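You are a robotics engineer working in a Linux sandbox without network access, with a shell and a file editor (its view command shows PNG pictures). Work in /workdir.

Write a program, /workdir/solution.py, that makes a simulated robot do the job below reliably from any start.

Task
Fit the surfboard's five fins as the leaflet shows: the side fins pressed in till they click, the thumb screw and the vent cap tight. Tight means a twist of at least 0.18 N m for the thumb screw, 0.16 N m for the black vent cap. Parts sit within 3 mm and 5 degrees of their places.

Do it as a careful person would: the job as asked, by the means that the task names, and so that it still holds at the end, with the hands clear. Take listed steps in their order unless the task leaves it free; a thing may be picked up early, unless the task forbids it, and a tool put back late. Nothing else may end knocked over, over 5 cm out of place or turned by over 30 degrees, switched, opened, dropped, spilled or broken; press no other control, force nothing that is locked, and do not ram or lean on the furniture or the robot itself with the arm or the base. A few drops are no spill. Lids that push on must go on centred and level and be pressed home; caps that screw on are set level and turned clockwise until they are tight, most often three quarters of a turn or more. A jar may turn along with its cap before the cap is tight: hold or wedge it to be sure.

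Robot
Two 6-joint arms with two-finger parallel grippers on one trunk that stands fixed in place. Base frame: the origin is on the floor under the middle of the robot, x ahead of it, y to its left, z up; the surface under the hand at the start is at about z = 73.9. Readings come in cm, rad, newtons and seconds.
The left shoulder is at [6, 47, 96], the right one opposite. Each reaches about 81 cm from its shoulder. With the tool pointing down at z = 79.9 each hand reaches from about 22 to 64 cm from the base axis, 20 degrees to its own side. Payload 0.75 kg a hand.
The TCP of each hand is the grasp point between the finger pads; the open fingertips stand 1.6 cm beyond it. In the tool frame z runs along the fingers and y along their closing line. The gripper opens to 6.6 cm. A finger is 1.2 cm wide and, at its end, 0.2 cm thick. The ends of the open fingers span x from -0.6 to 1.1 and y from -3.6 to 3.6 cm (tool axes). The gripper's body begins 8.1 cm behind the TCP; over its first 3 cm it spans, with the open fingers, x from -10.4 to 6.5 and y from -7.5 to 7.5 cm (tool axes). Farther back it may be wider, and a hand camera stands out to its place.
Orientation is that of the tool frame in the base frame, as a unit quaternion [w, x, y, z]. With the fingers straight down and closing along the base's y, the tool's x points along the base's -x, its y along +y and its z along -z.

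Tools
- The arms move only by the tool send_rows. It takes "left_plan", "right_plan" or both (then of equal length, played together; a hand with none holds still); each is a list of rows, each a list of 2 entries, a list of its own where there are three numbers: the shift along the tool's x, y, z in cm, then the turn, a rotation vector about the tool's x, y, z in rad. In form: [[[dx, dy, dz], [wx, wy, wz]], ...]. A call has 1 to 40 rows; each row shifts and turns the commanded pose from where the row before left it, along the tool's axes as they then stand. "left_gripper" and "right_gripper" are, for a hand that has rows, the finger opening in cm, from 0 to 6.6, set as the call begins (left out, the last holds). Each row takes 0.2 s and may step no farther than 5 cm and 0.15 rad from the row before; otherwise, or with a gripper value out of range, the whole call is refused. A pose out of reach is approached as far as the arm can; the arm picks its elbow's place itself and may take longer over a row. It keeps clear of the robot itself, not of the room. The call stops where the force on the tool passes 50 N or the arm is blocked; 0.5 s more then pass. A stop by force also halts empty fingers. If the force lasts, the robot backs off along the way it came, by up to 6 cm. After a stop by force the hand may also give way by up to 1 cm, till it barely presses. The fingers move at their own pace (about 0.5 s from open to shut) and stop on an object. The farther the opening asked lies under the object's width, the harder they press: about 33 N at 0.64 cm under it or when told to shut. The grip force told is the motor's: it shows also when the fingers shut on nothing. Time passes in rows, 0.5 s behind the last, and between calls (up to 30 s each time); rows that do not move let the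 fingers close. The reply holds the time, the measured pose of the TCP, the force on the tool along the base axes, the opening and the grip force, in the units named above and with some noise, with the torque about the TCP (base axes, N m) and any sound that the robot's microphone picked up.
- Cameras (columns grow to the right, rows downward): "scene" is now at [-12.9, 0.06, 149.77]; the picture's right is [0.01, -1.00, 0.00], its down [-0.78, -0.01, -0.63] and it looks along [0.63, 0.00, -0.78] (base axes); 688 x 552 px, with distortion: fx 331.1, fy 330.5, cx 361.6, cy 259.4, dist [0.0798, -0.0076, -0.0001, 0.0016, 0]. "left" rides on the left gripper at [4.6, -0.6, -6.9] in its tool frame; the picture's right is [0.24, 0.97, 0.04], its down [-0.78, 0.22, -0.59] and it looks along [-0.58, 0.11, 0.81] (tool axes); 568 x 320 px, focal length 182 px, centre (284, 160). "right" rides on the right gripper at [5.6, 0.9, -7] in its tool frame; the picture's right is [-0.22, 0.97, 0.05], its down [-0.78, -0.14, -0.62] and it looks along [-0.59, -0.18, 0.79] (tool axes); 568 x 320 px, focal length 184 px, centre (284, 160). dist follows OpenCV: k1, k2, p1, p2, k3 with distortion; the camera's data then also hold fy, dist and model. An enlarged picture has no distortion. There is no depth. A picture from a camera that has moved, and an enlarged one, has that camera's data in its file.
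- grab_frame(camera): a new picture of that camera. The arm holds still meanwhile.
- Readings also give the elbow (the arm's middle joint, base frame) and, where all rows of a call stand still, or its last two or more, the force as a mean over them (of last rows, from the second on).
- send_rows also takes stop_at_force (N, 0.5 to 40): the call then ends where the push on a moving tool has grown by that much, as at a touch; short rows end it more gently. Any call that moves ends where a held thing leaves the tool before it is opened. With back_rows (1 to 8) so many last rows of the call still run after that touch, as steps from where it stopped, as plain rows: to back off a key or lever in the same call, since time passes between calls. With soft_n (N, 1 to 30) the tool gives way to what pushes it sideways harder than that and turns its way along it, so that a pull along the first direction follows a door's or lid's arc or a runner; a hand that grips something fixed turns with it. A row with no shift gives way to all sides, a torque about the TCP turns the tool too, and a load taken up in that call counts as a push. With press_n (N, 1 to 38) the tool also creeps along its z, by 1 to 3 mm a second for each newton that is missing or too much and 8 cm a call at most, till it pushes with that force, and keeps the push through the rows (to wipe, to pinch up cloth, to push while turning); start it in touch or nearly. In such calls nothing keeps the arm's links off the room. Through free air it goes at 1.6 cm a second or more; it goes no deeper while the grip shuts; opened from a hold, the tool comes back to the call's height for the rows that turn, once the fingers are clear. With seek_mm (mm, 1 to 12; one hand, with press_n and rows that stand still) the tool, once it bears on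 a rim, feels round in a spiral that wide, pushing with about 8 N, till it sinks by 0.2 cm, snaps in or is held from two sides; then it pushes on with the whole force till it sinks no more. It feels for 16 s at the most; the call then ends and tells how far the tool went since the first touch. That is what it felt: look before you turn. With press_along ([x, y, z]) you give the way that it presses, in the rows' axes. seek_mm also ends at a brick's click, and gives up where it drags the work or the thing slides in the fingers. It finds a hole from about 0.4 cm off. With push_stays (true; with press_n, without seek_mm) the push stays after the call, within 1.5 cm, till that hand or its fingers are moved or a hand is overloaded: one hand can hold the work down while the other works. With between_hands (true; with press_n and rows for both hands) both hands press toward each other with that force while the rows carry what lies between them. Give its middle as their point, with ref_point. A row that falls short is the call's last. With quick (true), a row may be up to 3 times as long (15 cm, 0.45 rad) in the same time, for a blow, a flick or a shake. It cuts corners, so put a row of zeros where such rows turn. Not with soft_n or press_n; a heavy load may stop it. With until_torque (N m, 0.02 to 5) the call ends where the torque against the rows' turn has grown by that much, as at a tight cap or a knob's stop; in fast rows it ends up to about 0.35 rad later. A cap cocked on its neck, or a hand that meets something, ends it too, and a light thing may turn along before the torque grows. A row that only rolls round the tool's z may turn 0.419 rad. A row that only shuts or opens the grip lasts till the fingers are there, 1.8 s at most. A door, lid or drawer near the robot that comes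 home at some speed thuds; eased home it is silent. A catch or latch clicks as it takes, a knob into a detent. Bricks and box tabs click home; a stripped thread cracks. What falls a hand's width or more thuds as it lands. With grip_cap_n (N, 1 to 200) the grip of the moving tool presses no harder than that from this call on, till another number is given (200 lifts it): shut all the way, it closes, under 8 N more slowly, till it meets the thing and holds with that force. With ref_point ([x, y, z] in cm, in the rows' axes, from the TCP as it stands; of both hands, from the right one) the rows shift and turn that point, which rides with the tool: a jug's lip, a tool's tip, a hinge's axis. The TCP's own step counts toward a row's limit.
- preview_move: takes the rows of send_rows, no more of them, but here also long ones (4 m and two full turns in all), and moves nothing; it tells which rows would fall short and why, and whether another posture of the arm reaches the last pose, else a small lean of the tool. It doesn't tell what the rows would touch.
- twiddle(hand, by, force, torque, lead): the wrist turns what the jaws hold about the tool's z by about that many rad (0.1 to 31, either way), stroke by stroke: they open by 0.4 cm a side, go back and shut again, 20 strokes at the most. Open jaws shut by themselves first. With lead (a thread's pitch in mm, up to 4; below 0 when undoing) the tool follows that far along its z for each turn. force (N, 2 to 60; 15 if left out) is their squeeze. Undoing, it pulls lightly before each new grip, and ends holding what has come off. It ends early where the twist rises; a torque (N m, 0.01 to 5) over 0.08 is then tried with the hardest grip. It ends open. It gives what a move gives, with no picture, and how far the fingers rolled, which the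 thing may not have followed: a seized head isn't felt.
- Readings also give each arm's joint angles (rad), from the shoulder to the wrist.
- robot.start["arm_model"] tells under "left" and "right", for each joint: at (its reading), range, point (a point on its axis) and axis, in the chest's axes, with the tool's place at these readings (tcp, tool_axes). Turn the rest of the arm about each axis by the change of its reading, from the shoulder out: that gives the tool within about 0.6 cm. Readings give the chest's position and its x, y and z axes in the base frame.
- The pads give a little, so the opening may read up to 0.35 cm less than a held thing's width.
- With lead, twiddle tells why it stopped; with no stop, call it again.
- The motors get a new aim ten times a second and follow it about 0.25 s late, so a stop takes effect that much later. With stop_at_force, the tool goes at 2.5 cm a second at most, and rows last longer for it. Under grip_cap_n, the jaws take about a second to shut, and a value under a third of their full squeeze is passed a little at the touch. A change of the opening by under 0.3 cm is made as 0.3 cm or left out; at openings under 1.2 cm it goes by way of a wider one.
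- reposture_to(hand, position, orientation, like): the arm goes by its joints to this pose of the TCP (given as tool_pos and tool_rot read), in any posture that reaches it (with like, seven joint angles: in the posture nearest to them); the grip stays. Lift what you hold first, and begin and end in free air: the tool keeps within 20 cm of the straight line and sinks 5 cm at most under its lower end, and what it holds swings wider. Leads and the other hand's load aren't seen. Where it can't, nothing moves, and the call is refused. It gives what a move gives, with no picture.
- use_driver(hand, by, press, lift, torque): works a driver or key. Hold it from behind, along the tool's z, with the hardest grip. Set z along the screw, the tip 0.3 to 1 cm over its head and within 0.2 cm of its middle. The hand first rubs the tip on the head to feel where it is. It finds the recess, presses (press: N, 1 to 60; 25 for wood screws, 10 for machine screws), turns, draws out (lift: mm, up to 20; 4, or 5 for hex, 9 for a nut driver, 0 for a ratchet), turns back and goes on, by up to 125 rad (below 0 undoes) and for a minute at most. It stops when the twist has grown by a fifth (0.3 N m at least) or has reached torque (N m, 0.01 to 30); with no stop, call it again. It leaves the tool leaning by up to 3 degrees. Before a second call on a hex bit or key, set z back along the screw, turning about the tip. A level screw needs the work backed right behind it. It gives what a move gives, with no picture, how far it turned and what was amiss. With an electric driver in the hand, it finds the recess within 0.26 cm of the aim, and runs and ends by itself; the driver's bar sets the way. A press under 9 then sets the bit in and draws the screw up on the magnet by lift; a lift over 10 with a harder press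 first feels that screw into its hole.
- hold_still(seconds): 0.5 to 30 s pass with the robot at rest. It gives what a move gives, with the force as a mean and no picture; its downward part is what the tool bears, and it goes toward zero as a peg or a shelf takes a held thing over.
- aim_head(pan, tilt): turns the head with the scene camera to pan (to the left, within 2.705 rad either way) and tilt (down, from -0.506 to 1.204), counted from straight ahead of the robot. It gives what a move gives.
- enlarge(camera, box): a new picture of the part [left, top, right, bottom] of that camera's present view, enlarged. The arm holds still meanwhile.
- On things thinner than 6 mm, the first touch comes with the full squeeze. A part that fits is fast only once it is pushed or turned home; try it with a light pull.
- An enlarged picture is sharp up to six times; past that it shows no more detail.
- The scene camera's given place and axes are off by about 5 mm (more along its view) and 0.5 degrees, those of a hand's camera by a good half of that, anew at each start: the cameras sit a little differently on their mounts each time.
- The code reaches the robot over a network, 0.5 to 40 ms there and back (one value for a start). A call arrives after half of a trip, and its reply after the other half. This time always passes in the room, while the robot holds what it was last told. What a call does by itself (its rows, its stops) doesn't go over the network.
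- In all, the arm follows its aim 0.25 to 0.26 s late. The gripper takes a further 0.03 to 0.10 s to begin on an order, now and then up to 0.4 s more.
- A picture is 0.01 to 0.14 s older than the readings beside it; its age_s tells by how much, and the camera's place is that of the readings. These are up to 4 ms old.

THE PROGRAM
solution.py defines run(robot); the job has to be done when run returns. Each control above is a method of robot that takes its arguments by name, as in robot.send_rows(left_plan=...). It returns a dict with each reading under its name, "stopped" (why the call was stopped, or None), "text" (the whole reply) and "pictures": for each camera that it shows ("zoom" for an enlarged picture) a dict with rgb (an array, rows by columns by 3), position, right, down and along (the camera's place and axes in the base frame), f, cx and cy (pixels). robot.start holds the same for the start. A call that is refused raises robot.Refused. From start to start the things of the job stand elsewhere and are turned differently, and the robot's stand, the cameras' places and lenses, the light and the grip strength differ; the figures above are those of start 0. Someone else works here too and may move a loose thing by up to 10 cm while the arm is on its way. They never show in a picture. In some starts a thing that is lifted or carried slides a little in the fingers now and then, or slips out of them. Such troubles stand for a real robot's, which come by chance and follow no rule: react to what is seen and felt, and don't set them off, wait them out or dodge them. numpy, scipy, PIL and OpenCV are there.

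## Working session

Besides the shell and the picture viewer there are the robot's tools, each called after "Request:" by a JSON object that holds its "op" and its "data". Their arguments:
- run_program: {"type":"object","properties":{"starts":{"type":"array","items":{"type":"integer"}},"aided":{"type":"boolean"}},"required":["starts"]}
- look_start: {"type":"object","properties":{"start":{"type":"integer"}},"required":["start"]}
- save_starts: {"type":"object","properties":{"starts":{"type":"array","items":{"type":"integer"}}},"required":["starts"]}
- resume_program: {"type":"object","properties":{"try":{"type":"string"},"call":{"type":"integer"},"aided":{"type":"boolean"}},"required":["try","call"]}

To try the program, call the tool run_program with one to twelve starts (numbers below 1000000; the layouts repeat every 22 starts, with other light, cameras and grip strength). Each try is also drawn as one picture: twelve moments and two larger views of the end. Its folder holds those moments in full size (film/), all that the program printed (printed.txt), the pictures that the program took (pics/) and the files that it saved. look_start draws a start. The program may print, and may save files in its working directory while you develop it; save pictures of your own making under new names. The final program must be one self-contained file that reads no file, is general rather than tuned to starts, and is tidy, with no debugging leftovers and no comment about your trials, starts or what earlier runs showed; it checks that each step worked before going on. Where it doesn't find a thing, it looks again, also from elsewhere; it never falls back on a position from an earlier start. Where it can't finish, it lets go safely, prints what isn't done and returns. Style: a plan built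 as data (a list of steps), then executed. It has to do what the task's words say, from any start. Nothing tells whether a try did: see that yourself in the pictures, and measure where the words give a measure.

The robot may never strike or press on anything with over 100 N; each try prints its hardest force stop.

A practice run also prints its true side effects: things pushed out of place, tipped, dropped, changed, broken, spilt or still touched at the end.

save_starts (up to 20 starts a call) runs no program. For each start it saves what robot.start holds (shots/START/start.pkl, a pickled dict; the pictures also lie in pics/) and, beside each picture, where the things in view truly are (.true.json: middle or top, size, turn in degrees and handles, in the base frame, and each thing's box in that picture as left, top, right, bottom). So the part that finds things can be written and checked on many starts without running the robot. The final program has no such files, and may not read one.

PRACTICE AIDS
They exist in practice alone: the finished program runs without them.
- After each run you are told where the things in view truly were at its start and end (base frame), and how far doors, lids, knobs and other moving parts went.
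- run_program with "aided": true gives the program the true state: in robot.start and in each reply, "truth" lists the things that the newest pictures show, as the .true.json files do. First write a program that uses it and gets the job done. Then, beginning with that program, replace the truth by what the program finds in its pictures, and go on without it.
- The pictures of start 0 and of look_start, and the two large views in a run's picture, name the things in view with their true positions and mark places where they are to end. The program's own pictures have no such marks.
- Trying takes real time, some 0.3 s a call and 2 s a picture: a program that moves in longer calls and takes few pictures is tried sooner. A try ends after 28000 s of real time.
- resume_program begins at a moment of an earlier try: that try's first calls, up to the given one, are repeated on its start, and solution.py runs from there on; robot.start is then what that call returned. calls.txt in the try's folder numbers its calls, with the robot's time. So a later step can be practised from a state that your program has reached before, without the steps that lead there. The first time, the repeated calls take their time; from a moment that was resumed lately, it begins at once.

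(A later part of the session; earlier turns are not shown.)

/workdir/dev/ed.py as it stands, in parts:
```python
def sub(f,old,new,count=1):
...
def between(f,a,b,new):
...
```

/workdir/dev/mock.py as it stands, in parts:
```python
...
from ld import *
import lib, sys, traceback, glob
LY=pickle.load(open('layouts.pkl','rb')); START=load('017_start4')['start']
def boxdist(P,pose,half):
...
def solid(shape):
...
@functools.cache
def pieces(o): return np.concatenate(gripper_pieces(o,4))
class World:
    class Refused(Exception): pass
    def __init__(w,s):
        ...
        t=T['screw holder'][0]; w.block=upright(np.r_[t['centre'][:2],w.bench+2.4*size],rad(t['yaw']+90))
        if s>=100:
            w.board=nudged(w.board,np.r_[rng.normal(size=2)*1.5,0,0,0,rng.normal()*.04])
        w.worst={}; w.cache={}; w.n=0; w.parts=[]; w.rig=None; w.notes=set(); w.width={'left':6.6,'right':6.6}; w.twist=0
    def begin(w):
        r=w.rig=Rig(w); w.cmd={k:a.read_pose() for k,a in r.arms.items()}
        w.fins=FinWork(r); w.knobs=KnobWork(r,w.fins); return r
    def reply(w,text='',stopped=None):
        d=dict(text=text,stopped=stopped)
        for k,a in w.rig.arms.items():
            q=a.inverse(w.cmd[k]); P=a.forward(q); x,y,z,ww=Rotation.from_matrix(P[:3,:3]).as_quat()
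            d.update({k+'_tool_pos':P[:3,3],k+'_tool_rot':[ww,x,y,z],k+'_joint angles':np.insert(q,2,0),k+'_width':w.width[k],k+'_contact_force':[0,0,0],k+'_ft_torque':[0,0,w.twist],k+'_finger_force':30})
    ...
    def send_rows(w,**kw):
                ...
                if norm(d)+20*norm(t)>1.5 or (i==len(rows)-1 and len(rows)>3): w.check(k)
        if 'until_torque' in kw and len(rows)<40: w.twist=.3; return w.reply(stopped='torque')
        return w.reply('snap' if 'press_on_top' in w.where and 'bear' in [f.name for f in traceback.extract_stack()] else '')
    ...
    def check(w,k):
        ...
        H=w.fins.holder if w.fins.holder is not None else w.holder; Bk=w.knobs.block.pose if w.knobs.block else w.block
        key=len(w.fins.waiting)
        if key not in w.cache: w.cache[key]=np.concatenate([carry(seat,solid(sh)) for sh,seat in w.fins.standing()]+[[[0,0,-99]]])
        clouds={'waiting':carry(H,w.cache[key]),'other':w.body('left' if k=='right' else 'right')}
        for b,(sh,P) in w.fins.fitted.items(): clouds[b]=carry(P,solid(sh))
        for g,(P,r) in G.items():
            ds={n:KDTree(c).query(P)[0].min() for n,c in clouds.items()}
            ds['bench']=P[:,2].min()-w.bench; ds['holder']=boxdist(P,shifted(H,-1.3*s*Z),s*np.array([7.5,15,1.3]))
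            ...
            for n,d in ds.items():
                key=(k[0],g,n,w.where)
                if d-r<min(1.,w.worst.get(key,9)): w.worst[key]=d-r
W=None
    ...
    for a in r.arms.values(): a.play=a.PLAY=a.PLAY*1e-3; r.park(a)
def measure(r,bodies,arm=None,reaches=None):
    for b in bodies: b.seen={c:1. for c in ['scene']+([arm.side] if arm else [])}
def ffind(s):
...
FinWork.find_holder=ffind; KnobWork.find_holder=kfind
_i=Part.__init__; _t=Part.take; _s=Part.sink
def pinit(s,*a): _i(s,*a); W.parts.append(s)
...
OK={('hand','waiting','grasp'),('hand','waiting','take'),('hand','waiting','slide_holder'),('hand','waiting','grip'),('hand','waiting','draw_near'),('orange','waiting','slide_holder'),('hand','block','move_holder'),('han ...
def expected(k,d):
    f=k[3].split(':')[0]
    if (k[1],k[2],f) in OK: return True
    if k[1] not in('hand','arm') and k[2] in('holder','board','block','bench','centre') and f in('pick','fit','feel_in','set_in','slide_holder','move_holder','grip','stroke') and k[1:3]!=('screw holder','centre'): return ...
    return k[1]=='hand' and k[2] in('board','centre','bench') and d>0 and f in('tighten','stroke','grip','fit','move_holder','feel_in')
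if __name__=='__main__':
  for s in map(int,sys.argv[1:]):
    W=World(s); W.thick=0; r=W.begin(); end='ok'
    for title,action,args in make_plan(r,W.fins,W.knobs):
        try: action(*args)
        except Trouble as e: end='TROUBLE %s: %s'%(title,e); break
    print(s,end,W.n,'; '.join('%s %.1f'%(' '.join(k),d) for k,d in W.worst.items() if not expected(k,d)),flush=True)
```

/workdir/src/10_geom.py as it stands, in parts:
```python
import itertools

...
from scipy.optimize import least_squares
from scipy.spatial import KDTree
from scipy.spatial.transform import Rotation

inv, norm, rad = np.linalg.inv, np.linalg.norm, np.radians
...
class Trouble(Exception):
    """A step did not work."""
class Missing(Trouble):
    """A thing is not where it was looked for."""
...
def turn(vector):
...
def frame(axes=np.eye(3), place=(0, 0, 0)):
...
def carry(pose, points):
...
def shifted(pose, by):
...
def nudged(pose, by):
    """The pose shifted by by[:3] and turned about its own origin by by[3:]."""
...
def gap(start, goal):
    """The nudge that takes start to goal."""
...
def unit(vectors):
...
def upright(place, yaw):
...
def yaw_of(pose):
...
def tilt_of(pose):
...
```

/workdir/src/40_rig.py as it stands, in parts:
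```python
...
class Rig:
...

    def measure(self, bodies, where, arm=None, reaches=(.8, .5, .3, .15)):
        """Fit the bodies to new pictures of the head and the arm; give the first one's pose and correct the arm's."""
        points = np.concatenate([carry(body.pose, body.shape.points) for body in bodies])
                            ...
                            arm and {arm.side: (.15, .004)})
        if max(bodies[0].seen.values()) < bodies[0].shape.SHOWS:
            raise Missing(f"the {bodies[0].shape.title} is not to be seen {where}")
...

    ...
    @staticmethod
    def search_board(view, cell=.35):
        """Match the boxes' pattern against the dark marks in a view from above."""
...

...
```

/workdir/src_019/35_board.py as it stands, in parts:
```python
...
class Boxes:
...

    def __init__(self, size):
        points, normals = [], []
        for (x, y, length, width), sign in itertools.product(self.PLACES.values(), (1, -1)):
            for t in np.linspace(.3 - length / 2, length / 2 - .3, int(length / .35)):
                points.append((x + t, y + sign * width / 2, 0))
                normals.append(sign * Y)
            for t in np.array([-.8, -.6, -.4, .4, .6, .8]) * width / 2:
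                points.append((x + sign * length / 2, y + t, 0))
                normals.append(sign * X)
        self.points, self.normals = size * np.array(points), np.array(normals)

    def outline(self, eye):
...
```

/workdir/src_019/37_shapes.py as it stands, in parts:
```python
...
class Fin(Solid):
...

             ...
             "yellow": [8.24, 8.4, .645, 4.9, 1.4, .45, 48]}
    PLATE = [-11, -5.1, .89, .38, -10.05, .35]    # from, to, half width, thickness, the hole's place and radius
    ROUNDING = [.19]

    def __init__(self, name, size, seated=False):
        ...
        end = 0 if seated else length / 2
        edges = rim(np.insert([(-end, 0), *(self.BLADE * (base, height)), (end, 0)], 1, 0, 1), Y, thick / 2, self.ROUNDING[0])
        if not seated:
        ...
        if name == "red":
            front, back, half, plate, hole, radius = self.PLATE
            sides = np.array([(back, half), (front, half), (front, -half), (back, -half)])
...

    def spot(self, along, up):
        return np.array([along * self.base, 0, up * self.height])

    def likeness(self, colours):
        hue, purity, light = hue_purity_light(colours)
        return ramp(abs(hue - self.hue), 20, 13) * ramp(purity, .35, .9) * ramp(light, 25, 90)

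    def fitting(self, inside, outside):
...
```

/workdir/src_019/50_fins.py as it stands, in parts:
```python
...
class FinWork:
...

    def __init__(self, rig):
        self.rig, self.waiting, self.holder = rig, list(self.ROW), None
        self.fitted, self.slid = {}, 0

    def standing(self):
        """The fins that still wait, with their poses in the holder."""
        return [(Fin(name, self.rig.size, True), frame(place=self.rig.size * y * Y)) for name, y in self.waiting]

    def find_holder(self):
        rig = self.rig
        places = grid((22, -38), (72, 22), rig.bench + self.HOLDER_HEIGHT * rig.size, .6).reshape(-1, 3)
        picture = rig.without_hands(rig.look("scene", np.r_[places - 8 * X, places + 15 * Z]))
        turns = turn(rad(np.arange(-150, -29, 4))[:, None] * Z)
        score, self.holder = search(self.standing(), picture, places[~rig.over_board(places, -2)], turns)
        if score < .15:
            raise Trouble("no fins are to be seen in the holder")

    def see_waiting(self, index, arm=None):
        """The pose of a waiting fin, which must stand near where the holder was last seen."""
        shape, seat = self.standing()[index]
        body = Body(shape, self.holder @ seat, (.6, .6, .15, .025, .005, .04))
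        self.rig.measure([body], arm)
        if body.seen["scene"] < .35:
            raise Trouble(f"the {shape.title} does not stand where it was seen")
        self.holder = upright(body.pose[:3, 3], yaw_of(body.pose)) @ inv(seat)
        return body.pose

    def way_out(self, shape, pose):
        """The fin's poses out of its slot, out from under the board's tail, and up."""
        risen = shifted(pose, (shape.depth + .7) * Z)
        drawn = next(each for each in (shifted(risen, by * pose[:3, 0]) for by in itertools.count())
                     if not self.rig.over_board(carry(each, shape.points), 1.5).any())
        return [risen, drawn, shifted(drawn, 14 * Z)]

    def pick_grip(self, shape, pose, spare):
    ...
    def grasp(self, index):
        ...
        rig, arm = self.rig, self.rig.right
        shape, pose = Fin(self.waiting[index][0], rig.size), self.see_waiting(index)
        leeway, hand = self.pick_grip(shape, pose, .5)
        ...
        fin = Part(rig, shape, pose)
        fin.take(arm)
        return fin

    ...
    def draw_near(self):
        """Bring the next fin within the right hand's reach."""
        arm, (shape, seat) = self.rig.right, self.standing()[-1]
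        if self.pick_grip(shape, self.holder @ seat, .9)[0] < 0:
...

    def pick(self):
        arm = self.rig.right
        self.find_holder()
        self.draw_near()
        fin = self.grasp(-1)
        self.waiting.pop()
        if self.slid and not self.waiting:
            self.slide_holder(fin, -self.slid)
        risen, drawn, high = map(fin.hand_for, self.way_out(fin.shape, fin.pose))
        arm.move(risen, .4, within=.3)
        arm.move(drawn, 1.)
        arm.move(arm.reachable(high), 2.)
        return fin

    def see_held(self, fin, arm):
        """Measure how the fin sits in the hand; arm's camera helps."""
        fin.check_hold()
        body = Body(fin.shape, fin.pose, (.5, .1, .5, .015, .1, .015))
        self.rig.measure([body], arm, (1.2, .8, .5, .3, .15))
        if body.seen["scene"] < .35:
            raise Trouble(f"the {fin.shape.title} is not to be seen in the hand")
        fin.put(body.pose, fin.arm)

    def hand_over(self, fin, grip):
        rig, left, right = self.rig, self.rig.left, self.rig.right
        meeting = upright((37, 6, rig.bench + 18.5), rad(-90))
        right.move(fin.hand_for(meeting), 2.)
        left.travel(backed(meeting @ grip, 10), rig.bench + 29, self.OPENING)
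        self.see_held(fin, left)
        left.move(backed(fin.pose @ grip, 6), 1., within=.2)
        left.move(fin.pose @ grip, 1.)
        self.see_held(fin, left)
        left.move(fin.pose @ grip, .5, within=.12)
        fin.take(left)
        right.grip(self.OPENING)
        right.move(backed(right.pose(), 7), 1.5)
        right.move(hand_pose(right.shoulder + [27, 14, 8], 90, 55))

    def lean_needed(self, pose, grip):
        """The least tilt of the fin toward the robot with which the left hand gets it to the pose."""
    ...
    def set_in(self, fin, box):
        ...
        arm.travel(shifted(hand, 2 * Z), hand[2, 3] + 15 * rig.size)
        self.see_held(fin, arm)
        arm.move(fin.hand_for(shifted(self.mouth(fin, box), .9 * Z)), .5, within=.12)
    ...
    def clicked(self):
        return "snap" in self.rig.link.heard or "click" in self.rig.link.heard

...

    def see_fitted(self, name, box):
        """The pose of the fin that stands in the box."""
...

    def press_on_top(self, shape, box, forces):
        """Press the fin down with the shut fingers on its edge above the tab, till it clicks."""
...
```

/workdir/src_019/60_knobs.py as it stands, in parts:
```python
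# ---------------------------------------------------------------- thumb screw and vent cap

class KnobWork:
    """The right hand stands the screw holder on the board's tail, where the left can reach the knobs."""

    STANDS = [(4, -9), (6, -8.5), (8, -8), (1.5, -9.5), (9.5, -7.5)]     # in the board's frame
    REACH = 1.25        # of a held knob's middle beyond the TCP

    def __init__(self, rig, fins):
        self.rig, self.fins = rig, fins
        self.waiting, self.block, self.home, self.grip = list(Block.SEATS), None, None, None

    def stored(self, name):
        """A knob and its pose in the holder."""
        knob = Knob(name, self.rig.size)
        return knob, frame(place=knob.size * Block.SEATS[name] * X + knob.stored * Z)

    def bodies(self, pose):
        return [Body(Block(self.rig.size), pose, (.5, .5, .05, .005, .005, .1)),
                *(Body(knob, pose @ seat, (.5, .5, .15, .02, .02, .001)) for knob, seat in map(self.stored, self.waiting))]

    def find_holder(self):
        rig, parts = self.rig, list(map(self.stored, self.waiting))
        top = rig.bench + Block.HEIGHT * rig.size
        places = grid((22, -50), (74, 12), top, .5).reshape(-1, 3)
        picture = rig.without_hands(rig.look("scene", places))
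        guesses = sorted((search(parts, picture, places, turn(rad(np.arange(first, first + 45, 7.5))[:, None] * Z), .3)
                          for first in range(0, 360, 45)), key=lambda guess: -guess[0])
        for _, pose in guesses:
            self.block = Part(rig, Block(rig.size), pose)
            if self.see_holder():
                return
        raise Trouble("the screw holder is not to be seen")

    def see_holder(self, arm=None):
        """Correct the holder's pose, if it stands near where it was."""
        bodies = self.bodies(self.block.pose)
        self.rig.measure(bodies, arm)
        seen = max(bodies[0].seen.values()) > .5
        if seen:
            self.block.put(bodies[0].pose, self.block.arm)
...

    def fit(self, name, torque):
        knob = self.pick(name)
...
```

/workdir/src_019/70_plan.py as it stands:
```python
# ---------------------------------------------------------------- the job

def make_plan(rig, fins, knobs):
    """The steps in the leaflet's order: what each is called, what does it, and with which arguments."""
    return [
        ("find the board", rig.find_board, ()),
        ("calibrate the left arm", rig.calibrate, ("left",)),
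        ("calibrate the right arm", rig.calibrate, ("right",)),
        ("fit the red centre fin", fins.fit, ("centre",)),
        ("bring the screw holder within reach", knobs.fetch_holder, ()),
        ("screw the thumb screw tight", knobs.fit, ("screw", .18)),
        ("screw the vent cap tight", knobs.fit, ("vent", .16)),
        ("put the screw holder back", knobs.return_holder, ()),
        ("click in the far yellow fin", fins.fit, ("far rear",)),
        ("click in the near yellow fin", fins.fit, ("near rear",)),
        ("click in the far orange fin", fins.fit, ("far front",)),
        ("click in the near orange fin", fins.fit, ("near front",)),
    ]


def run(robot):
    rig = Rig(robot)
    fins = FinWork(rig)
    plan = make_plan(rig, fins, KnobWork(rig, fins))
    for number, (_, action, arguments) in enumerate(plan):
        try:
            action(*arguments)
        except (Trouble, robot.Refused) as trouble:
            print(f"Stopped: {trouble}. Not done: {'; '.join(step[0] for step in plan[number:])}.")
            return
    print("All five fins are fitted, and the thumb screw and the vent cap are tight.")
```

```bash
cd /workdir/dev && python - <<'E'
from ed import *
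sub('40','< bodies[0].shape.SHOWS:','< least:')
sub('40','reaches=(.8, .5, .3, .15)):\n        """Fit the bodies','reaches=(.8, .5, .3, .15), least=.42):\n        """Fit the bodies')
sub('37','''    PLATE = [-11, -5.1, .89, .38, -10.05, .35]    # from, to, half width, thickness, the hole's place and radius
    ROUNDING = [.19]
''','''    PLATE = -11, -5.1, .89, .38     # of the red fin: from, to, half width, thickness
''')
sub('37','thick / 2, self.ROUNDING[0])','thick / 2, .19)')
sub('37','front, back, half, plate, hole, radius = self.PLATE','front, back, half, plate = self.PLATE')
sub('37','''    def spot(self, along, up):
        return np.array([along * self.base, 0, up * self.height])
''','''    def spot(self, along, up):
        return np.array([along * self.base, 0, up * self.height])

    def filled(self):
        """Points all over the fin."""
        return np.linspace(self.points[::3], self.spot(.15, .4), 3, endpoint=False).reshape(-1, 3)
''')
between('37','    def __init__(self, size):\n        corners','def search','''    def __init__(self, size):
        round_top = np.array([(1, 1, -1), (-1, 1, -1), (-1, -1, -1), (1, -1, -1), (1, 1, -1)])
        super().__init__("screw holder", size, rim(round_top * (self.LENGTH, self.WIDTH, self.HEIGHT) / 2, Z, self.HEIGHT / 2))
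        self.thick, self.depth, self.title = size * self.WIDTH, size * self.HEIGHT, self.name
        self.colour = None      # of its top, once it has been seen

    def likeness(self, colours):
        return ramp(norm(colours - self.colour, axis=-1), 60, 10)


''')
between('50','    def __init__(self, rig):','    def way_out','''    def __init__(self, rig):
        self.rig, self.holder, self.slid = rig, None, 0
        self.fitted, self.clicks_before = {}, 0

    def waiting(self):
        """The fins that are not in their boxes yet, with their poses in the holder; the last is next."""
        return [(Fin(name, self.rig.size, True), frame(place=self.rig.size * y * Y))
                for name, y in self.ROW[:len(self.ROW) - len(self.fitted)]]

    def obstacles(self):
        """Points all over the fins and their holder."""
        top = self.rig.size * grid((-7.5, -15), (7.5, 15), 0, 1.5).reshape(-1, 3)
        return np.concatenate([carry(self.holder, top),
                               *(carry(self.holder @ seat, shape.filled()) for shape, seat in self.waiting()),
                               *(carry(self.rig.seat(box), shape.filled()) for box, shape in self.fitted.items())])

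    def find_holder(self):
        rig = self.rig
        places = grid((22, -38), (72, 22), rig.bench + self.HOLDER_HEIGHT * rig.size, .6).reshape(-1, 3)
        picture = rig.without_hands(rig.look("scene", np.r_[places - 8 * X, places + 15 * Z]))
        turns = turn(rad(np.arange(-150, -29, 4))[:, None] * Z)
        score, holder = search(self.waiting(), picture, places[~rig.over_board(places, -2)], turns)
        if score < .15:
            raise Missing("no fins are to be seen in the holder")
        self.holder = holder

    def see_waiting(self, index, arm=None):
        """The pose of a waiting fin, which must stand near where the holder was last seen."""
        shape, seat = self.waiting()[index]
        pose = self.rig.measure([Body(shape, self.holder @ seat, (.6, .6, .15, .025, .005, .04))], "in the holder", arm)
        self.holder = upright(pose[:3, 3], yaw_of(pose)) @ inv(seat)
        return pose

''')
sub('50','Fin(self.waiting[index][0], rig.size)','Fin(self.waiting()[index][0].name, rig.size)')
sub('50','fin.take(arm)','fin.clasp(arm)')
sub('50','self.rig.right, self.standing()[-1]','self.rig.right, self.waiting()[-1]')
between('50','    def pick(self)','    def lean_needed','''    def pick(self):
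        arm = self.rig.right
        self.find_holder()
        self.draw_near()
        fin = self.grasp(-1)
        if self.slid and len(self.waiting()) == 1:
            self.slide_holder(fin, -self.slid)
        risen, drawn, high = map(fin.hand_for, self.way_out(fin.shape, fin.pose))
        arm.move(risen, .4, within=.3)
        self.rig.carried = fin
        arm.move(drawn, 1.)
        arm.move(arm.reachable(high), 2.)
        return fin

    def see_held(self, fin):
        """Measure how the fin sits in the hand."""
        fin.check_hold(fin.arm)
        body = Body(fin.shape, fin.pose, (.5, .1, .5, .015, .1, .015))
        fin.put(self.rig.measure([body], "in the hand", self.rig.left, (1.8, 1.2, .8, .5, .3, .15)), fin.arm)

    def hand_over(self, fin, grip):
        rig, left, right = self.rig, self.rig.left, self.rig.right
        meeting = upright((37, 6, rig.bench + 18.5), rad(-90))
        right.move(fin.hand_for(meeting), 2.)
        left.travel(backed(meeting @ grip, 10), rig.bench + 29, self.OPENING)
        self.see_held(fin)
        left.move(backed(fin.pose @ grip, 6), 1., within=.2)
        left.move(fin.pose @ grip, 1.)
        self.see_held(fin)
        left.move(fin.pose @ grip, .5, within=.12)
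        fin.clasp(left)
        right.grip(self.OPENING)
        right.move(backed(right.pose(), 7), 1.5)
        right.move(hand_pose(right.shoulder + [27, 14, 8], 90, 55))

''')
sub('50','self.see_held(fin, arm)','self.see_held(fin)',0)
sub('50','''"snap" in self.rig.link.heard or "click" in self.rig.link.heard''','self.rig.link.clicks > self.clicks_before')
between('50','    def see_fitted','    def press_on_top','''    def insert(self, box):
        """Bring the next fin from the holder and stand it in its box."""
        rig, (shape, _) = self.rig, self.waiting()[-1]
        try:
            fin = rig.carried or self.pick()
        except Missing as missing:
            if self.misfit(shape, box) is None:
                raise missing
        else:
            if fin.arm is rig.right:
                self.hand_over(fin, self.grip_for(shape, box))
            self.clicks_before = rig.link.clicks
            mouth = self.set_in(fin, box)
            fin.sink(mouth, shape.depth + .2)
            for force in (5,) if box == "centre" or tilt_of(mouth) > .03 else (5, 10, 15, 20):
                if not self.clicked:
                    fin.bear(mouth, force, .1)
            self.let_stand(fin, box)
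        self.fitted[box] = shape

    def misfit(self, shape, box):
        """The nudge by which the fin in the box is off its place, or None if none stands there."""
        body = Body(shape, self.rig.seat(box), (.1, .03, .5, .03, .05, .01))
        with contextlib.suppress(Missing):
            return gap(body.expected, self.rig.measure([body], "in its box", None, (1.2, .8, .5, .3, .15)))

''')
between('50','    def fit(self',None,'''    def press_home(self, box, clicks):
        """Make sure that the fin is all the way in and, if its box has a catch, that this has clicked."""
        shape, forces = self.fitted[box], range(5, 41 if clicks else 16, 5)
        for again in (False, True):
            if again or (clicks and not self.clicked):
                self.clicks_before = self.rig.link.clicks
                self.press_on_top(shape, box, forces)
            self.rig.park(self.rig.left)
            miss = self.misfit(shape, box)
            if miss is None:
                raise Missing(f"the {shape.title} does not stand in its box")
            if norm(miss[:3]) < .3 and norm(miss[3:]) < rad(4) and (self.clicked or again or not clicks):
                return
        raise Trouble(f"the {shape.title} is not home")


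''')
sub('10','import itertools','import contextlib\nimport itertools')
open('../src/60_knobs.py','w').write('''# ---------------------------------------------------------------- thumb screw and vent cap

class KnobWork:
    """The right hand stands the screw holder on the board's tail, where the left can reach the knobs."""

    STANDS = [(4, -9), (6, -8.5), (8, -8), (1.5, -9.5), (9.5, -7.5)]     # in the board's frame
    HOLD = np.array([.22, 0, 1.25])     # a held knob's middle in the tool frame

    def __init__(self, rig, fins):
        self.rig, self.fins = rig, fins
        self.waiting, self.block, self.home = list(Block.SEATS), None, None
        self.height = None      # of the knob that stands in its hole

    def stored(self, name):
        """A knob and its pose in the holder."""
        knob = Knob(name, self.rig.size)
        return knob, frame(place=knob.size * Block.SEATS[name] * X + knob.stored * Z)

    def find_holder(self):
        """Look for the holder where it was last, then all over the bench and the board's tail."""
        rig = self.rig
        if self.block:
            with contextlib.suppress(Missing):
                return self.see_holder(self.block)
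        shape = self.block.shape if self.block else Block(rig.size)
        places = grid((22, -50), (74, 30 if self.block else 12), rig.bench + shape.depth, .5).reshape(-1, 3)
        places[rig.over_board(places), 2] = rig.board[2, 3] + shape.depth
        picture = rig.without_hands(rig.look("scene", places))
        parts = [*map(self.stored, self.waiting), *[(shape, frame())] * bool(self.block)]
        guesses = [search(parts, picture, places, turn(rad(np.arange(first, first + 45, 7.5))[:, None] * Z), .3)
                   for first in range(0, 360, 45)]
        for _, pose in sorted(guesses, key=lambda guess: -guess[0]):
            with contextlib.suppress(Missing):
                self.see_holder(Part(rig, shape, pose))
                shape.colour = sample(blurred(picture.rgb, 1.5), picture.project(self.block.pose[:3, 3]))
                return
        raise Missing("the screw holder is not to be seen")

    def see_holder(self, block, arm=None):
        """Correct the holder's pose, which must be known roughly."""
        spread = (.5, .5, .4, .05, .1, .05) if block.arm else (.5, .5, .05, .005, .005, .1)
        pose = self.rig.measure([Body(block.shape, block.pose, spread)], "where it was", arm,
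                                (1.2, .8, .5, .3, .15), .42 if arm else .6)
        block.put(upright(pose[:3, 3], yaw_of(pose)), block.arm)
        self.block = block

    def plan_move(self, start, goals):
        """The room (cm) that the best way of moving the holder leaves, its grip and its goal."""
        arm, obstacles, size = self.rig.right, self.fins.obstacles(), self.rig.size

        def room(hand):
            hands = [shifted(hand, up * Z) for up in (0, 3.5, 7)]
            return min(2.2, 30 * arm.leeway(*hands[:2]), *(clearance(each, 6.6, obstacles) for each in hands))

        best = -np.inf, None, None
        for side, x, lean in itertools.product((0, 7, -7, 14, -14), (0, -2, 2, -4, 4), (-20, -30, -10, -40, 0, -48, 10)):
            grip = backed(hand_pose((x * size, 0, -1.1 * size), 180, lean, side), 1)
            flaw = .04 * abs(side) + .05 * abs(x) + .003 * abs(lean + 20)
            at_start = room(start @ grip) if 2.2 - flaw > best[0] else -np.inf
            for rank, goal in enumerate(goals):
                if at_start - flaw - .02 * rank > best[0]:
                    best = max(best, (min(at_start, room(goal @ grip)) - flaw - .02 * rank, grip, goal),
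                               key=lambda choice: choice[0])
        return best

    def move_holder(self, grip, goal):
        rig, arm, block = self.rig, self.rig.right, self.block
        over = rig.bench + 19.5 * rig.size
        if not rig.carried:
            arm.travel(arm.reachable(shifted(block.pose @ grip, 6 * Z), 0), over, 6.6)
            for _ in range(2):
                self.see_holder(block, arm)
                arm.move(shifted(block.pose @ grip, 3 * Z), 1., within=.12)
            arm.move(block.pose @ grip, .6, within=.15)
            block.clasp(arm)
            rig.carried, self.home = block, block.pose if self.home is None else self.home
        arm.move(shifted(arm.pose(), 3 * Z), .6)
        arm.travel(block.hand_for(shifted(goal, 2.5 * Z)), over, step=1.5)
        self.see_holder(block, arm)
        arm.move(block.hand_for(shifted(goal, .6 * Z)), .4, within=.2)
        block.sink(goal, .8)
        block.release(6.6)
        block.put(upright(np.r_[block.pose[:2, 3], goal[2, 3]], yaw_of(block.pose)))
        arm.move(shifted(arm.pose(), 3.5 * Z), .6)
        rig.park(arm)
        self.find_holder()

    def beside(self, pose):
        """Poses of the holder that are a little farther from the fins."""
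        return [nudged(pose, np.r_[2.8 * self.fins.holder[:3, 0], rad(yaw) * Z]) for yaw in (0, 15, -15)]

    def fetch_holder(self):
        rig = self.rig
        stands = [rig.board @ upright(rig.size * np.array([x, y, Block.HEIGHT]), np.pi) for x, y in self.STANDS]
        over_screw = self.stored("screw")[1] @ hand_pose((self.HOLD[2] + 3) * Z, 180)
        stands = [stand for stand in stands if rig.left.leeway(stand @ over_screw) > .05] or stands
        if rig.carried:
            return self.move_holder(None, max(stands, key=lambda stand: rig.right.leeway(self.block.hand_for(stand))))
        rig.park(rig.right)
        self.fins.find_holder()
        self.find_holder()
        room, grip, stand = self.plan_move(self.block.pose, stands)
        if room < .9 and self.home is None:
            aside = max(self.beside(self.block.pose), key=lambda pose: self.plan_move(pose, stands)[0])
            self.move_holder(*self.plan_move(self.block.pose, [aside])[1:])
            room, grip, stand = self.plan_move(self.block.pose, stands)
        self.move_holder(grip, stand)

    def return_holder(self):
        goals = [self.home, *self.beside(self.home)]
        if self.rig.carried:
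            return self.move_holder(None, goals[1])
        self.fins.find_holder()
        self.find_holder()
        self.move_holder(*self.plan_move(self.block.pose, goals)[1:])

    def hand_at(self, place, yaw):
        return hand_pose(place, yaw) @ frame(place=-self.HOLD)

    def best_yaw(self, place, rise):
        """For the left hand round a knob there: clear of the fins, with both cameras' views apart."""
        arm, obstacles = self.rig.left, self.fins.obstacles()
        to_head = unit(self.rig.head[:3, 3] - place)
        sight = place + np.arange(3, 25, .5)[:, None] * to_head

        def merit(yaw):
            hands = self.hand_at(place, yaw), self.hand_at(place + rise * Z, yaw)
            apart = norm(unit((hands[0] @ arm.eye)[:3, 3] - place) - to_head)
            return (min(1.5, 20 * arm.leeway(*hands), clearance(hands[0], 4.5, obstacles))
                    + .3 * min(clearance(hand, 3, sight) for hand in hands) + .6 * min(apart, .8))

        return max(range(0, 360, 10), key=merit)

    def pick(self, name):
        rig, arm = self.rig, self.rig.left
        shape, seat = self.stored(name)
        self.find_holder()
        spread, reaches = (.4, .4, .05, .01, .01, .001), (.6, .4, .25, .15)
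        pose = rig.measure([Body(shape, self.block.pose @ seat, spread)], "in its holder", None, reaches)
        yaw = self.best_yaw(pose[:3, 3], 2)
        arm.travel(self.hand_at(pose[:3, 3] + 3 * Z, yaw), rig.board[2, 3] + 17, shape.thick + 1.6)
        for height in (1.5, 0, 0):
            pose = rig.measure([Body(shape, pose, spread)], "in its holder", arm, reaches)
            arm.move(self.hand_at(pose[:3, 3] + height * Z, yaw), .5, within=.07)
        knob = Part(rig, shape, pose)
        knob.clasp(arm)
        rig.carried = knob
        arm.move(shifted(arm.pose(), 2.5 * Z), .3)
        return knob

    def see_held(self, knob):
        knob.check_hold(knob.arm)
        body = Body(knob.shape, knob.pose, (.2, .2, .2, .02, .02, .001))
        knob.put(self.rig.measure([body], "in the hand", knob.arm, (.6, .4, .25, .15), .3), knob.arm)

    def set_in(self, knob):
        rig, arm, shape = self.rig, self.rig.left, knob.shape
        plate = Fin.PLATE[3] * rig.size * (shape.name == "screw")
        place = rig.seat(shape.name)[:3, 3] + (plate + shape.depth) * Z
        mouth = upright(place, yaw_of(self.hand_at(place, self.best_yaw(place, -1)) @ knob.seat))
        self.height = place[2] - plate - .4
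        arm.travel(knob.hand_for(shifted(mouth, 2 * Z)), rig.board[2, 3] + 19)
        arm.move(knob.hand_for(shifted(mouth, .8 * Z)), .5, within=.12)
        for spread in (.15, .2, .3):
            self.see_held(knob)
            arm.move(knob.hand_for(shifted(mouth, .3 * Z)), .5, within=.07)
            if knob.feel_in(mouth, plate + .2, spread):
                return knob.sink(mouth, 1.6)
            knob.lift_off(mouth, .8)
        raise Trouble(f"the {shape.title} does not go into its hole")

    def insert(self, name):
        """Bring the knob from the holder and stand it in its hole."""
        try:
            knob = self.rig.carried or self.pick(name)
        except Missing:
            if self.height is None:
                raise
            self.see_set(Knob(name, self.rig.size))
        else:
            self.set_in(knob)
            self.height = knob.pose[2, 3]
            knob.release(knob.shape.thick + 1.3)
        self.waiting.remove(name)

    def see_set(self, shape, arm=None):
        """Where the knob is that stands in its hole."""
        pose = frame(place=np.r_[self.rig.seat(shape.name)[:2, 3], self.height])
        pose = self.rig.measure([Body(shape, pose, (.03, .03, .3, .001, .001, .001))], "in its hole", arm, (.5, .3, .15))
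        self.height = pose[2, 3]
        return pose[:3, 3]

    @staticmethod
    def is_tight(felt, torque):
        """Whether the knob has stood well over that torque, or, with slipping pads, a little over it for long."""
        return (len(felt) > 3 and min(felt[-4:]) > torque + .14) or sum(each > torque + .05 for each in felt) > 60

    def stroke(self, knob, torque, felt):
        """Turn the held knob clockwise: fast till it resists, then in small steps whose torques go into felt."""
        arm, place = knob.arm, knob.pose[:3, 3]
        end = arm.low[5] + .05
        if max(felt[-5:], default=0) < .1 and arm.roll_to(end, self.HOLD, .1, until_torque=.09):
            return
        for count in range(45):
            step = np.clip((torque + .2 - (felt[-1] if count else 0)) / 6, 0, .05)
            arm.roll_to(arm.command[5] - step, self.HOLD, rest=5)
            felt.append(arm.reading("ft_torque")[2])
            wandered, loose = norm(knob.pose[:3, 3] - place) > .35, count > 5 and max(felt[-5:]) < .1
            if wandered or loose or arm.command[5] < end or self.is_tight(felt, torque):
                return

    def tighten(self, name, torque):
        """Screw the knob down stroke by stroke."""
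        rig, arm, shape, felt = self.rig, self.rig.left, Knob(name, self.rig.size), []
        place = np.r_[rig.seat(name)[:2, 3], self.height]
        if norm(arm.pose()[:3, 3] - place) > 3:
            arm.travel(self.hand_at(place + 1.5 * Z, self.best_yaw(place, 1)), rig.board[2, 3] + 19, shape.thick + 1.3)
        looking = arm.joints()[5]
        for _ in range(20):
            place = self.see_set(shape, arm)
            if norm(carry(arm.pose(), self.HOLD) - place) > .25:
                arm.move(self.hand_at(place, np.degrees(yaw_of(arm.pose()))), .3, within=.1)
            arm.roll_to(arm.high[5] - .08, 0 * X)
            arm.move(self.hand_at(place, np.degrees(yaw_of(arm.pose()))), .3, within=.07)
            knob = Part(rig, shape, frame(place=place))
            knob.clasp(arm)
            self.stroke(knob, torque, felt)
            arm.grip(shape.thick + 1.5)
            if self.is_tight(felt, torque):
                self.height = None
                arm.move(shifted(arm.pose(), 4 * Z), 1.)
                return rig.park(arm)
            arm.roll_to(looking, 0 * X)
        raise Trouble(f"the {shape.title} does not come tight")


''')
open('../src/70_plan.py','w').write('''# ---------------------------------------------------------------- the job

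ATTEMPTS = 4


def make_plan(rig, fins, knobs):
    """The steps in the leaflet's order: what each is called, what does it, and with which arguments."""
    plan = [
        ("find the board", rig.find_board, ()),
        ("calibrate the left arm", rig.calibrate, ("left",)),
        ("calibrate the right arm", rig.calibrate, ("right",)),
        ("set the red centre fin in", fins.insert, ("centre",)),
        ("seat the red centre fin", fins.press_home, ("centre", False)),
        ("bring the screw holder within reach", knobs.fetch_holder, ()),
        ("set the thumb screw in", knobs.insert, ("screw",)),
        ("tighten the thumb screw", knobs.tighten, ("screw", .18)),
        ("set the vent cap in", knobs.insert, ("vent",)),
        ("tighten the vent cap", knobs.tighten, ("vent", .16)),
        ("put the screw holder back", knobs.return_holder, ()),
    ]
    for box in ("far rear", "near rear", "far front", "near front"):
        plan += [(f"set the {box} fin in", fins.insert, (box,)),
                 (f"press the {box} fin till it clicks", fins.press_home, (box, True))]
    return plan


def carry_out(rig, title, action, arguments):
    """Do one step; after a trouble, draw the hands back and go on from what is then seen."""
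    for _ in range(ATTEMPTS):
        try:
            action(*arguments)
            return True
        except Trouble as trouble:
            print(f"{title}: {trouble}")
        with contextlib.suppress(Trouble):
            rig.draw_back()
    return False


def let_go(rig):
    """Lower what is still carried onto the board, open the fingers and take the hands away."""
    with contextlib.suppress(Trouble):
        if rig.carried:
            rig.carried.set_down(carry(rig.board, rig.size * np.array([6, -7, 0])))
        rig.draw_back()


def run(robot):
    rig = Rig(robot)
    fins = FinWork(rig)
    plan = make_plan(rig, fins, KnobWork(rig, fins))
    for number, step in enumerate(plan):
        if not carry_out(rig, *step):
            let_go(rig)
            print("Not done: " + "; ".join(title for title, _, _ in plan[number:]) + ".")
            return
    print("All five fins are fitted, and the thumb screw and the vent cap are tight.")
''')
s=open('../src/45_part.py').read().rstrip('\n')+'''

    def set_down(self, place):
        """Lower the part onto the surface at that place, and let go."""
        goal = frame(self.pose[:3, :3], place + self.shape.depth * Z)
        self.arm.travel(self.arm.reachable(self.hand_for(shifted(goal, 2 * Z))), place[2] + 18)
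        self.sink(frame(goal[:3, :3], np.r_[self.pose[:2, 3], goal[2, 3]]), 1.5)
        self.release(min(6.6, self.shape.thick + 2))


'''
open('../src/45_part.py','w').write(s)
E
python - <<'E'
import re
s=open('/workdir/dev/mock.py').read()
s=s.replace("def pieces(o): return np.concatenate(gripper_pieces(o,4))","""def pieces(o):
    sh=np.linspace(0,1,4)
    return np.array([(x0+(x1-x0)*u,y0+(y1-y0)*v,z) for loft in gripper_lofts(o) for x0,x1,y0,y1,z in np.linspace(*loft,4) for u in sh for v in sh])""")
s=s.replace("""        if s>=100:
            w.board=nudged(w.board,np.r_[rng.normal(size=2)*1.5,0,0,0,rng.normal()*.04])
""","""        if s>=100:
            size=w.size=rng.uniform(.92,1.08); w.board=upright((rng.uniform(46.5,55),rng.uniform(13,26),w.bench+9.2*size),rad(rng.uniform(-96,-83)))
            rect=lambda a,b: np.concatenate([np.linspace(p,q,20) for p,q in itertools.pairwise([(a,b,0),(-a,b,0),(-a,-b,0),(a,-b,0),(a,b,0)])])*size
            while True:
                w.holder=w.board@upright((rng.uniform(17,30),rng.uniform(-10,2),-6.6*size),rad(np.clip(rng.normal()*14,-30,30)))
                w.block=w.board@upright((rng.uniform(35,47),rng.uniform(-19,4),-6.8*size),rad(90+rng.uniform(-35,35)))
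                g=boxdist(carry(w.block,rect(6,2.5)),w.holder,size*np.array([7.5,15,3]))
                F=np.concatenate([carry(w.holder@frame(place=size*y*Y),Fin(n,size,True).points) for n,y in FinWork.ROW]); F=carry(inv(w.board),F[F[:,2]>w.bench+6*size])/size
                if 2<g<(3.5 if s>=1000 else 99) and not ((F[:,0]<14)&(abs(F[:,1])<14)).any() and w.block[1,3]>-31 and w.holder[1,3]>-11 and w.block[0,3]>31: break
""")
s=s.replace("key=len(w.fins.waiting)","key=5-len(w.fins.fitted)-any(isinstance(p.shape,Fin) and p is w.rig.carried for p in w.parts)")
s=s.replace("for sh,seat in w.fins.standing()]","for sh,seat in w.fins.waiting()[:key]]")
s=s.replace("for b,(sh,P) in w.fins.fitted.items(): clouds[b]=carry(P,solid(sh))","for b,sh in w.fins.fitted.items(): clouds[b]=carry(w.rig.seat(b),solid(sh))")
s=s.replace("ds={n:KDTree(c).query(P)[0].min() for n,c in clouds.items()}","ds={n:clearance(w.cmd[k],w.width[k],c) if g=='hand' else KDTree(c).query(P)[0].min() for n,c in clouds.items()}\n            if g=='screw holder': ds['tilt']=2-10*tilt_of(w.cmd[k]@held[0].seat)")
s=s.replace("""def measure(r,bodies,arm=None,reaches=None):
    for b in bodies: b.seen={c:1. for c in ['scene']+([arm.side] if arm else [])}""","def measure(r,bodies,*a): return bodies[0].pose")
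s=s.replace("Part.take","Part.clasp").replace("'take'","'clasp'").replace("import lib,","from scipy.spatial import KDTree\nimport lib,").replace("w.twist=.3;","w.twist=.4;")
s=s.replace("if 'until_torque' in kw and len(rows)<40","if 'until_torque' in kw")
s=s.replace("('pick','fit',","('pick','insert',").replace("'grip','fit','move_holder'","'grip','insert','move_holder'")
s=s.replace("    if (k[1],k[2],f) in OK: return True","    if (k[1],k[2],f) in OK or (f=='press_on_top' and k[2]==k[4]) or (k[2]=='waiting' and f in('pick','grip') and k[0]=='r' and not k[5]): return True")
s=s.replace("key=(k[0],g,n,w.where)","key=(k[0],g,n,w.where,(list(w.fins.fitted) or [''])[-1] if 'press_on' in w.where else '','c' if w.rig.carried else '')")
s=s.replace("if __name__","""_pm=KnobWork.move_holder
def mh(s,grip,goal):
    e=Rotation.from_matrix(grip[:3,:3].T@hand_pose(0*X,180)[:3,:3]).as_rotvec(True); W.notes.append('x%.0f l%.0f s%.0f>%s'%(grip[0,3],e[1],e[0],carry(inv(s.rig.board),goal[:3,3])[:2].round(0).astype(int))); _pm(s,grip,goal)
KnobWork.move_holder=mh
if __name__""").replace("w.notes=set()","w.notes=[]")
s=s.replace("  for s in map(int,sys.argv[1:]):","  import os\n  for s in map(int,sys.argv[1:]):").replace("        try: action(*args)","        if os.getenv('H') and not('board' in title or 'holder' in title):\n            W.fins.fitted={'centre':Fin('red',W.size,True)}; continue\n        try: action(*args)")
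s=s.replace("print(s,end,W.n,","print(s,end,W.n,*W.notes,")
open('/workdir/dev/mock.py','w').write(s)
E
sed -i '/^from scipy.spatial import KDTree/d' ../src/10_geom.py; grep -n KDTree ../src/*; ./build.sh final; nproc; time (seq 0 21 | H=1 xargs -n6 -P4 python mock.py | sort -n | cut -c1-330)
```

```text
2
0 ok 37 x-3 l40 s-7>[ 7 -7] x-3 l40 s-7>[ 36 -19] r hand block call:358<move_holder   0.8; r hand bench call:358<move_holder   -0.2; r hand bench call:358<grip   -0.2; r hand block call:358<grip   -0.1; r hand board call:358<move_holder  c -0.1; r screw holder board call:358<move_holder  c -0.0; r hand board call:358<grip   -0.2
1 ok 37 x-4 l48 s7>[ 8 -8] x-3 l40 s0>[46  0] r hand block call:358<move_holder   0.8; r hand bench call:358<move_holder   -0.2; r hand bench call:358<grip   -0.1; r hand block call:358<grip   -0.1; r hand board call:358<move_holder  c -0.1; r screw holder board call:358<move_holder  c -0.0; r hand board call:358<grip   -0.2; r 
2 ok 39 x-4 l40 s7>[ 6 -8] x-3 l48 s0>[ 47 -11] r hand block call:358<move_holder   0.8; r hand bench call:358<move_holder   -0.2; r hand bench call:358<grip   -0.1; r hand block call:358<grip   -0.1; r hand board call:358<move_holder  c -0.1; r screw holder board call:358<move_holder  c -0.0; r hand board call:358<grip   -0.2; 
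3 ok 39 x-3 l48 s0>[ 4 -9] x-3 l48 s0>[ 40 -15] r hand bench call:358<move_holder   0.2; r hand block call:358<move_holder   0.7; r hand bench call:358<grip   0.2; r hand block call:358<grip   -0.0; r hand board call:358<move_holder  c 0.2; r screw holder board call:358<move_holder  c -0.0; r hand board call:358<grip   0.2; r ha
4 ok 39 x-1 l48 s0>[ 8 -8] x-1 l48 s0>[44 -3] r hand bench call:358<move_holder   0.2; r hand block call:358<move_holder   0.7; r hand bench call:358<grip   0.2; r hand block call:358<grip   -0.0; r hand board call:358<move_holder  c 0.2; r screw holder board call:358<move_holder  c -0.0; r hand board call:358<grip   0.2; r hand
5 ok 39 x-1 l40 s0>[ 9 -7] x-1 l40 s0>[ 43 -15] r hand bench call:358<move_holder   0.1; r hand block call:358<move_holder   0.9; r hand bench call:358<grip   0.1; r hand block call:358<grip   -0.0; r hand board call:358<move_holder  c 0.1; r screw holder board call:358<move_holder  c -0.0; r hand board call:358<grip   0.1; r ha
6 ok 37 x-1 l40 s0>[ 8 -8] x-1 l40 s0>[43  4] r hand block call:358<move_holder   0.6; r hand bench call:358<move_holder   0.3; r hand bench call:358<grip   0.3; r hand block call:358<grip   -0.0; r hand board call:358<move_holder  c 0.3; r screw holder board call:358<move_holder  c -0.0; r hand board call:358<grip   0.3; r hand
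7 ok 38 x-2 l30 s0>[ 8 -8] x-1 l48 s0>[42 -1] r hand bench call:358<move_holder   0.2; r hand block call:358<move_holder   0.8; r hand bench call:358<grip   0.2; r hand block call:358<grip   -0.0; r hand board call:358<move_holder  c 0.2; r screw holder board call:358<move_holder  c -0.0; r hand board call:358<grip   0.2; r hand
8 ok 38 x-2 l20 s0>[10 -8] x-1 l40 s0>[48 -5] r hand bench call:358<move_holder   0.4; r hand block call:358<move_holder   0.7; r hand bench call:358<grip   0.2; r hand block call:358<grip   -0.0; r hand board call:358<move_holder  c 0.4; r screw holder board call:358<move_holder  c -0.0; r hand board call:358<grip   0.2; r hand
9 ok 37 x-1 l48 s0>[ 8 -8] x-3 l40 s0>[47 -1] r hand bench call:358<move_holder   0.1; r hand block call:358<move_holder   0.8; r hand bench call:358<grip   0.1; r hand block call:358<grip   -0.0; r hand board call:358<move_holder  c 0.1; r screw holder board call:358<move_holder  c -0.0; r hand board call:358<grip   0.2; r hand
10 ok 39 x-1 l40 s0>[ 8 -8] x-1 l40 s0>[46 -6] r hand bench call:358<move_holder   0.2; r hand block call:358<move_holder   0.7; r hand bench call:358<grip   0.2; r hand block call:358<grip   -0.0; r hand board call:358<move_holder  c 0.2; r screw holder board call:358<move_holder  c -0.0; r hand board call:358<grip   0.2; r han
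11 ok 37 x-1 l48 s0>[ 8 -8] x-1 l48 s0>[41  1] r hand bench call:358<move_holder   0.1; r hand block call:358<move_holder   0.8; r hand bench call:358<grip   0.1; r hand block call:358<grip   -0.0; r hand board call:358<move_holder  c 0.1; r screw holder board call:358<move_holder  c -0.0; r hand board call:358<grip   0.1; r han
12 ok 56 x0 l-10 s0>[46 -1] x-5 l48 s0>[ 8 -8] x-5 l48 s0>[46 -1] r hand bench call:358<move_holder   0.1; r hand block call:358<move_holder   0.9; r hand bench call:358<grip   0.1; r hand block call:358<grip   -0.0; r screw holder bench call:358<move_holder  c -0.0; r hand bench call:358<move_holder  c 0.1; r hand board call:35
13 ok 37 x-4 l40 s0>[ 4 -8] x-4 l40 s0>[37 -5] r hand bench call:358<move_holder   0.1; r hand block call:358<move_holder   0.9; r hand bench call:358<grip   0.1; r hand block call:358<grip   -0.0; r hand board call:358<move_holder  c 0.1; r screw holder board call:358<move_holder  c -0.0; r hand board call:358<grip   0.1; r han
14 ok 37 x-2 l20 s0>[ 9 -7] x-1 l40 s0>[44 -4] r hand bench call:358<move_holder   0.3; r hand block call:358<move_holder   0.8; r hand bench call:358<grip   0.2; r hand block call:358<grip   -0.0; r hand board call:358<move_holder  c 0.3; r screw holder board call:358<move_holder  c -0.0; r hand board call:358<grip   0.2; r han
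15 ok 37 x-1 l40 s-7>[ 8 -8] x-3 l40 s0>[45 -8] r hand block call:358<move_holder   0.7; r hand bench call:358<move_holder   -0.2; r hand bench call:358<grip   -0.1; r hand block call:358<grip   -0.1; r hand board call:358<move_holder  c -0.1; r screw holder board call:358<move_holder  c -0.0; r hand board call:358<grip   -0.2; 
16 ok 39 x-1 l40 s0>[ 9 -7] x-1 l40 s0>[ 44 -16] r hand bench call:358<move_holder   0.1; r hand block call:358<move_holder   0.9; r hand bench call:358<grip   0.1; r hand block call:358<grip   -0.0; r hand board call:358<move_holder  c 0.1; r screw holder board call:358<move_holder  c -0.0; r hand board call:358<grip   0.1; r h
17 ok 37 x-1 l48 s0>[ 8 -8] x-1 l48 s0>[40 -4] r hand bench call:358<move_holder   0.1; r hand block call:358<move_holder   0.8; r hand bench call:358<grip   0.1; r hand block call:358<grip   -0.0; r hand board call:358<move_holder  c 0.1; r screw holder board call:358<move_holder  c -0.0; r hand board call:358<grip   0.1; r han
18 ok 37 x-1 l40 s-7>[ 9 -9] x-3 l40 s0>[ 43 -16] r hand block call:358<move_holder   0.5; r hand bench call:358<move_holder   -0.1; r hand bench call:358<grip   0.0; r hand block call:358<grip   -0.1; r hand board call:358<move_holder  c 0.0; r screw holder board call:358<move_holder  c -0.0; r hand board call:358<grip   -0.1; 
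19 ok 56 x2 l0 s0>[ 44 -12] x-5 l48 s7>[ 8 -8] x-5 l48 s7>[ 44 -12] r hand bench call:358<move_holder   -0.1; r hand block call:358<move_holder   0.7; r hand bench call:358<grip   -0.1; r hand block call:358<grip   -0.1; r screw holder bench call:358<move_holder  c -0.0; r hand bench call:358<move_holder  c -0.1; r hand board ca
20 ok 37 x-4 l30 s0>[ 7 -7] x-4 l30 s0>[44 -8] r hand bench call:358<move_holder   0.1; r hand block call:358<move_holder   1.0; r hand bench call:358<grip   0.1; r hand block call:358<grip   -0.0; r hand board call:358<move_holder  c 0.1; r screw holder board call:358<move_holder  c -0.0; r hand board call:358<grip   0.1; r han
21 ok 39 x-2 l30 s-7>[ 9 -7] x-4 l30 s0>[39  3] r hand block call:358<move_holder   0.8; r hand bench call:358<move_holder   -0.2; r hand bench call:358<grip   -0.1; r hand block call:358<grip   -0.1; r hand board call:358<move_holder  c -0.1; r screw holder board call:358<move_holder  c -0.0; r hand board call:358<grip   -0.2; 
real	0m54.721s
user	1m19.908s
sys	0m0.853s
```

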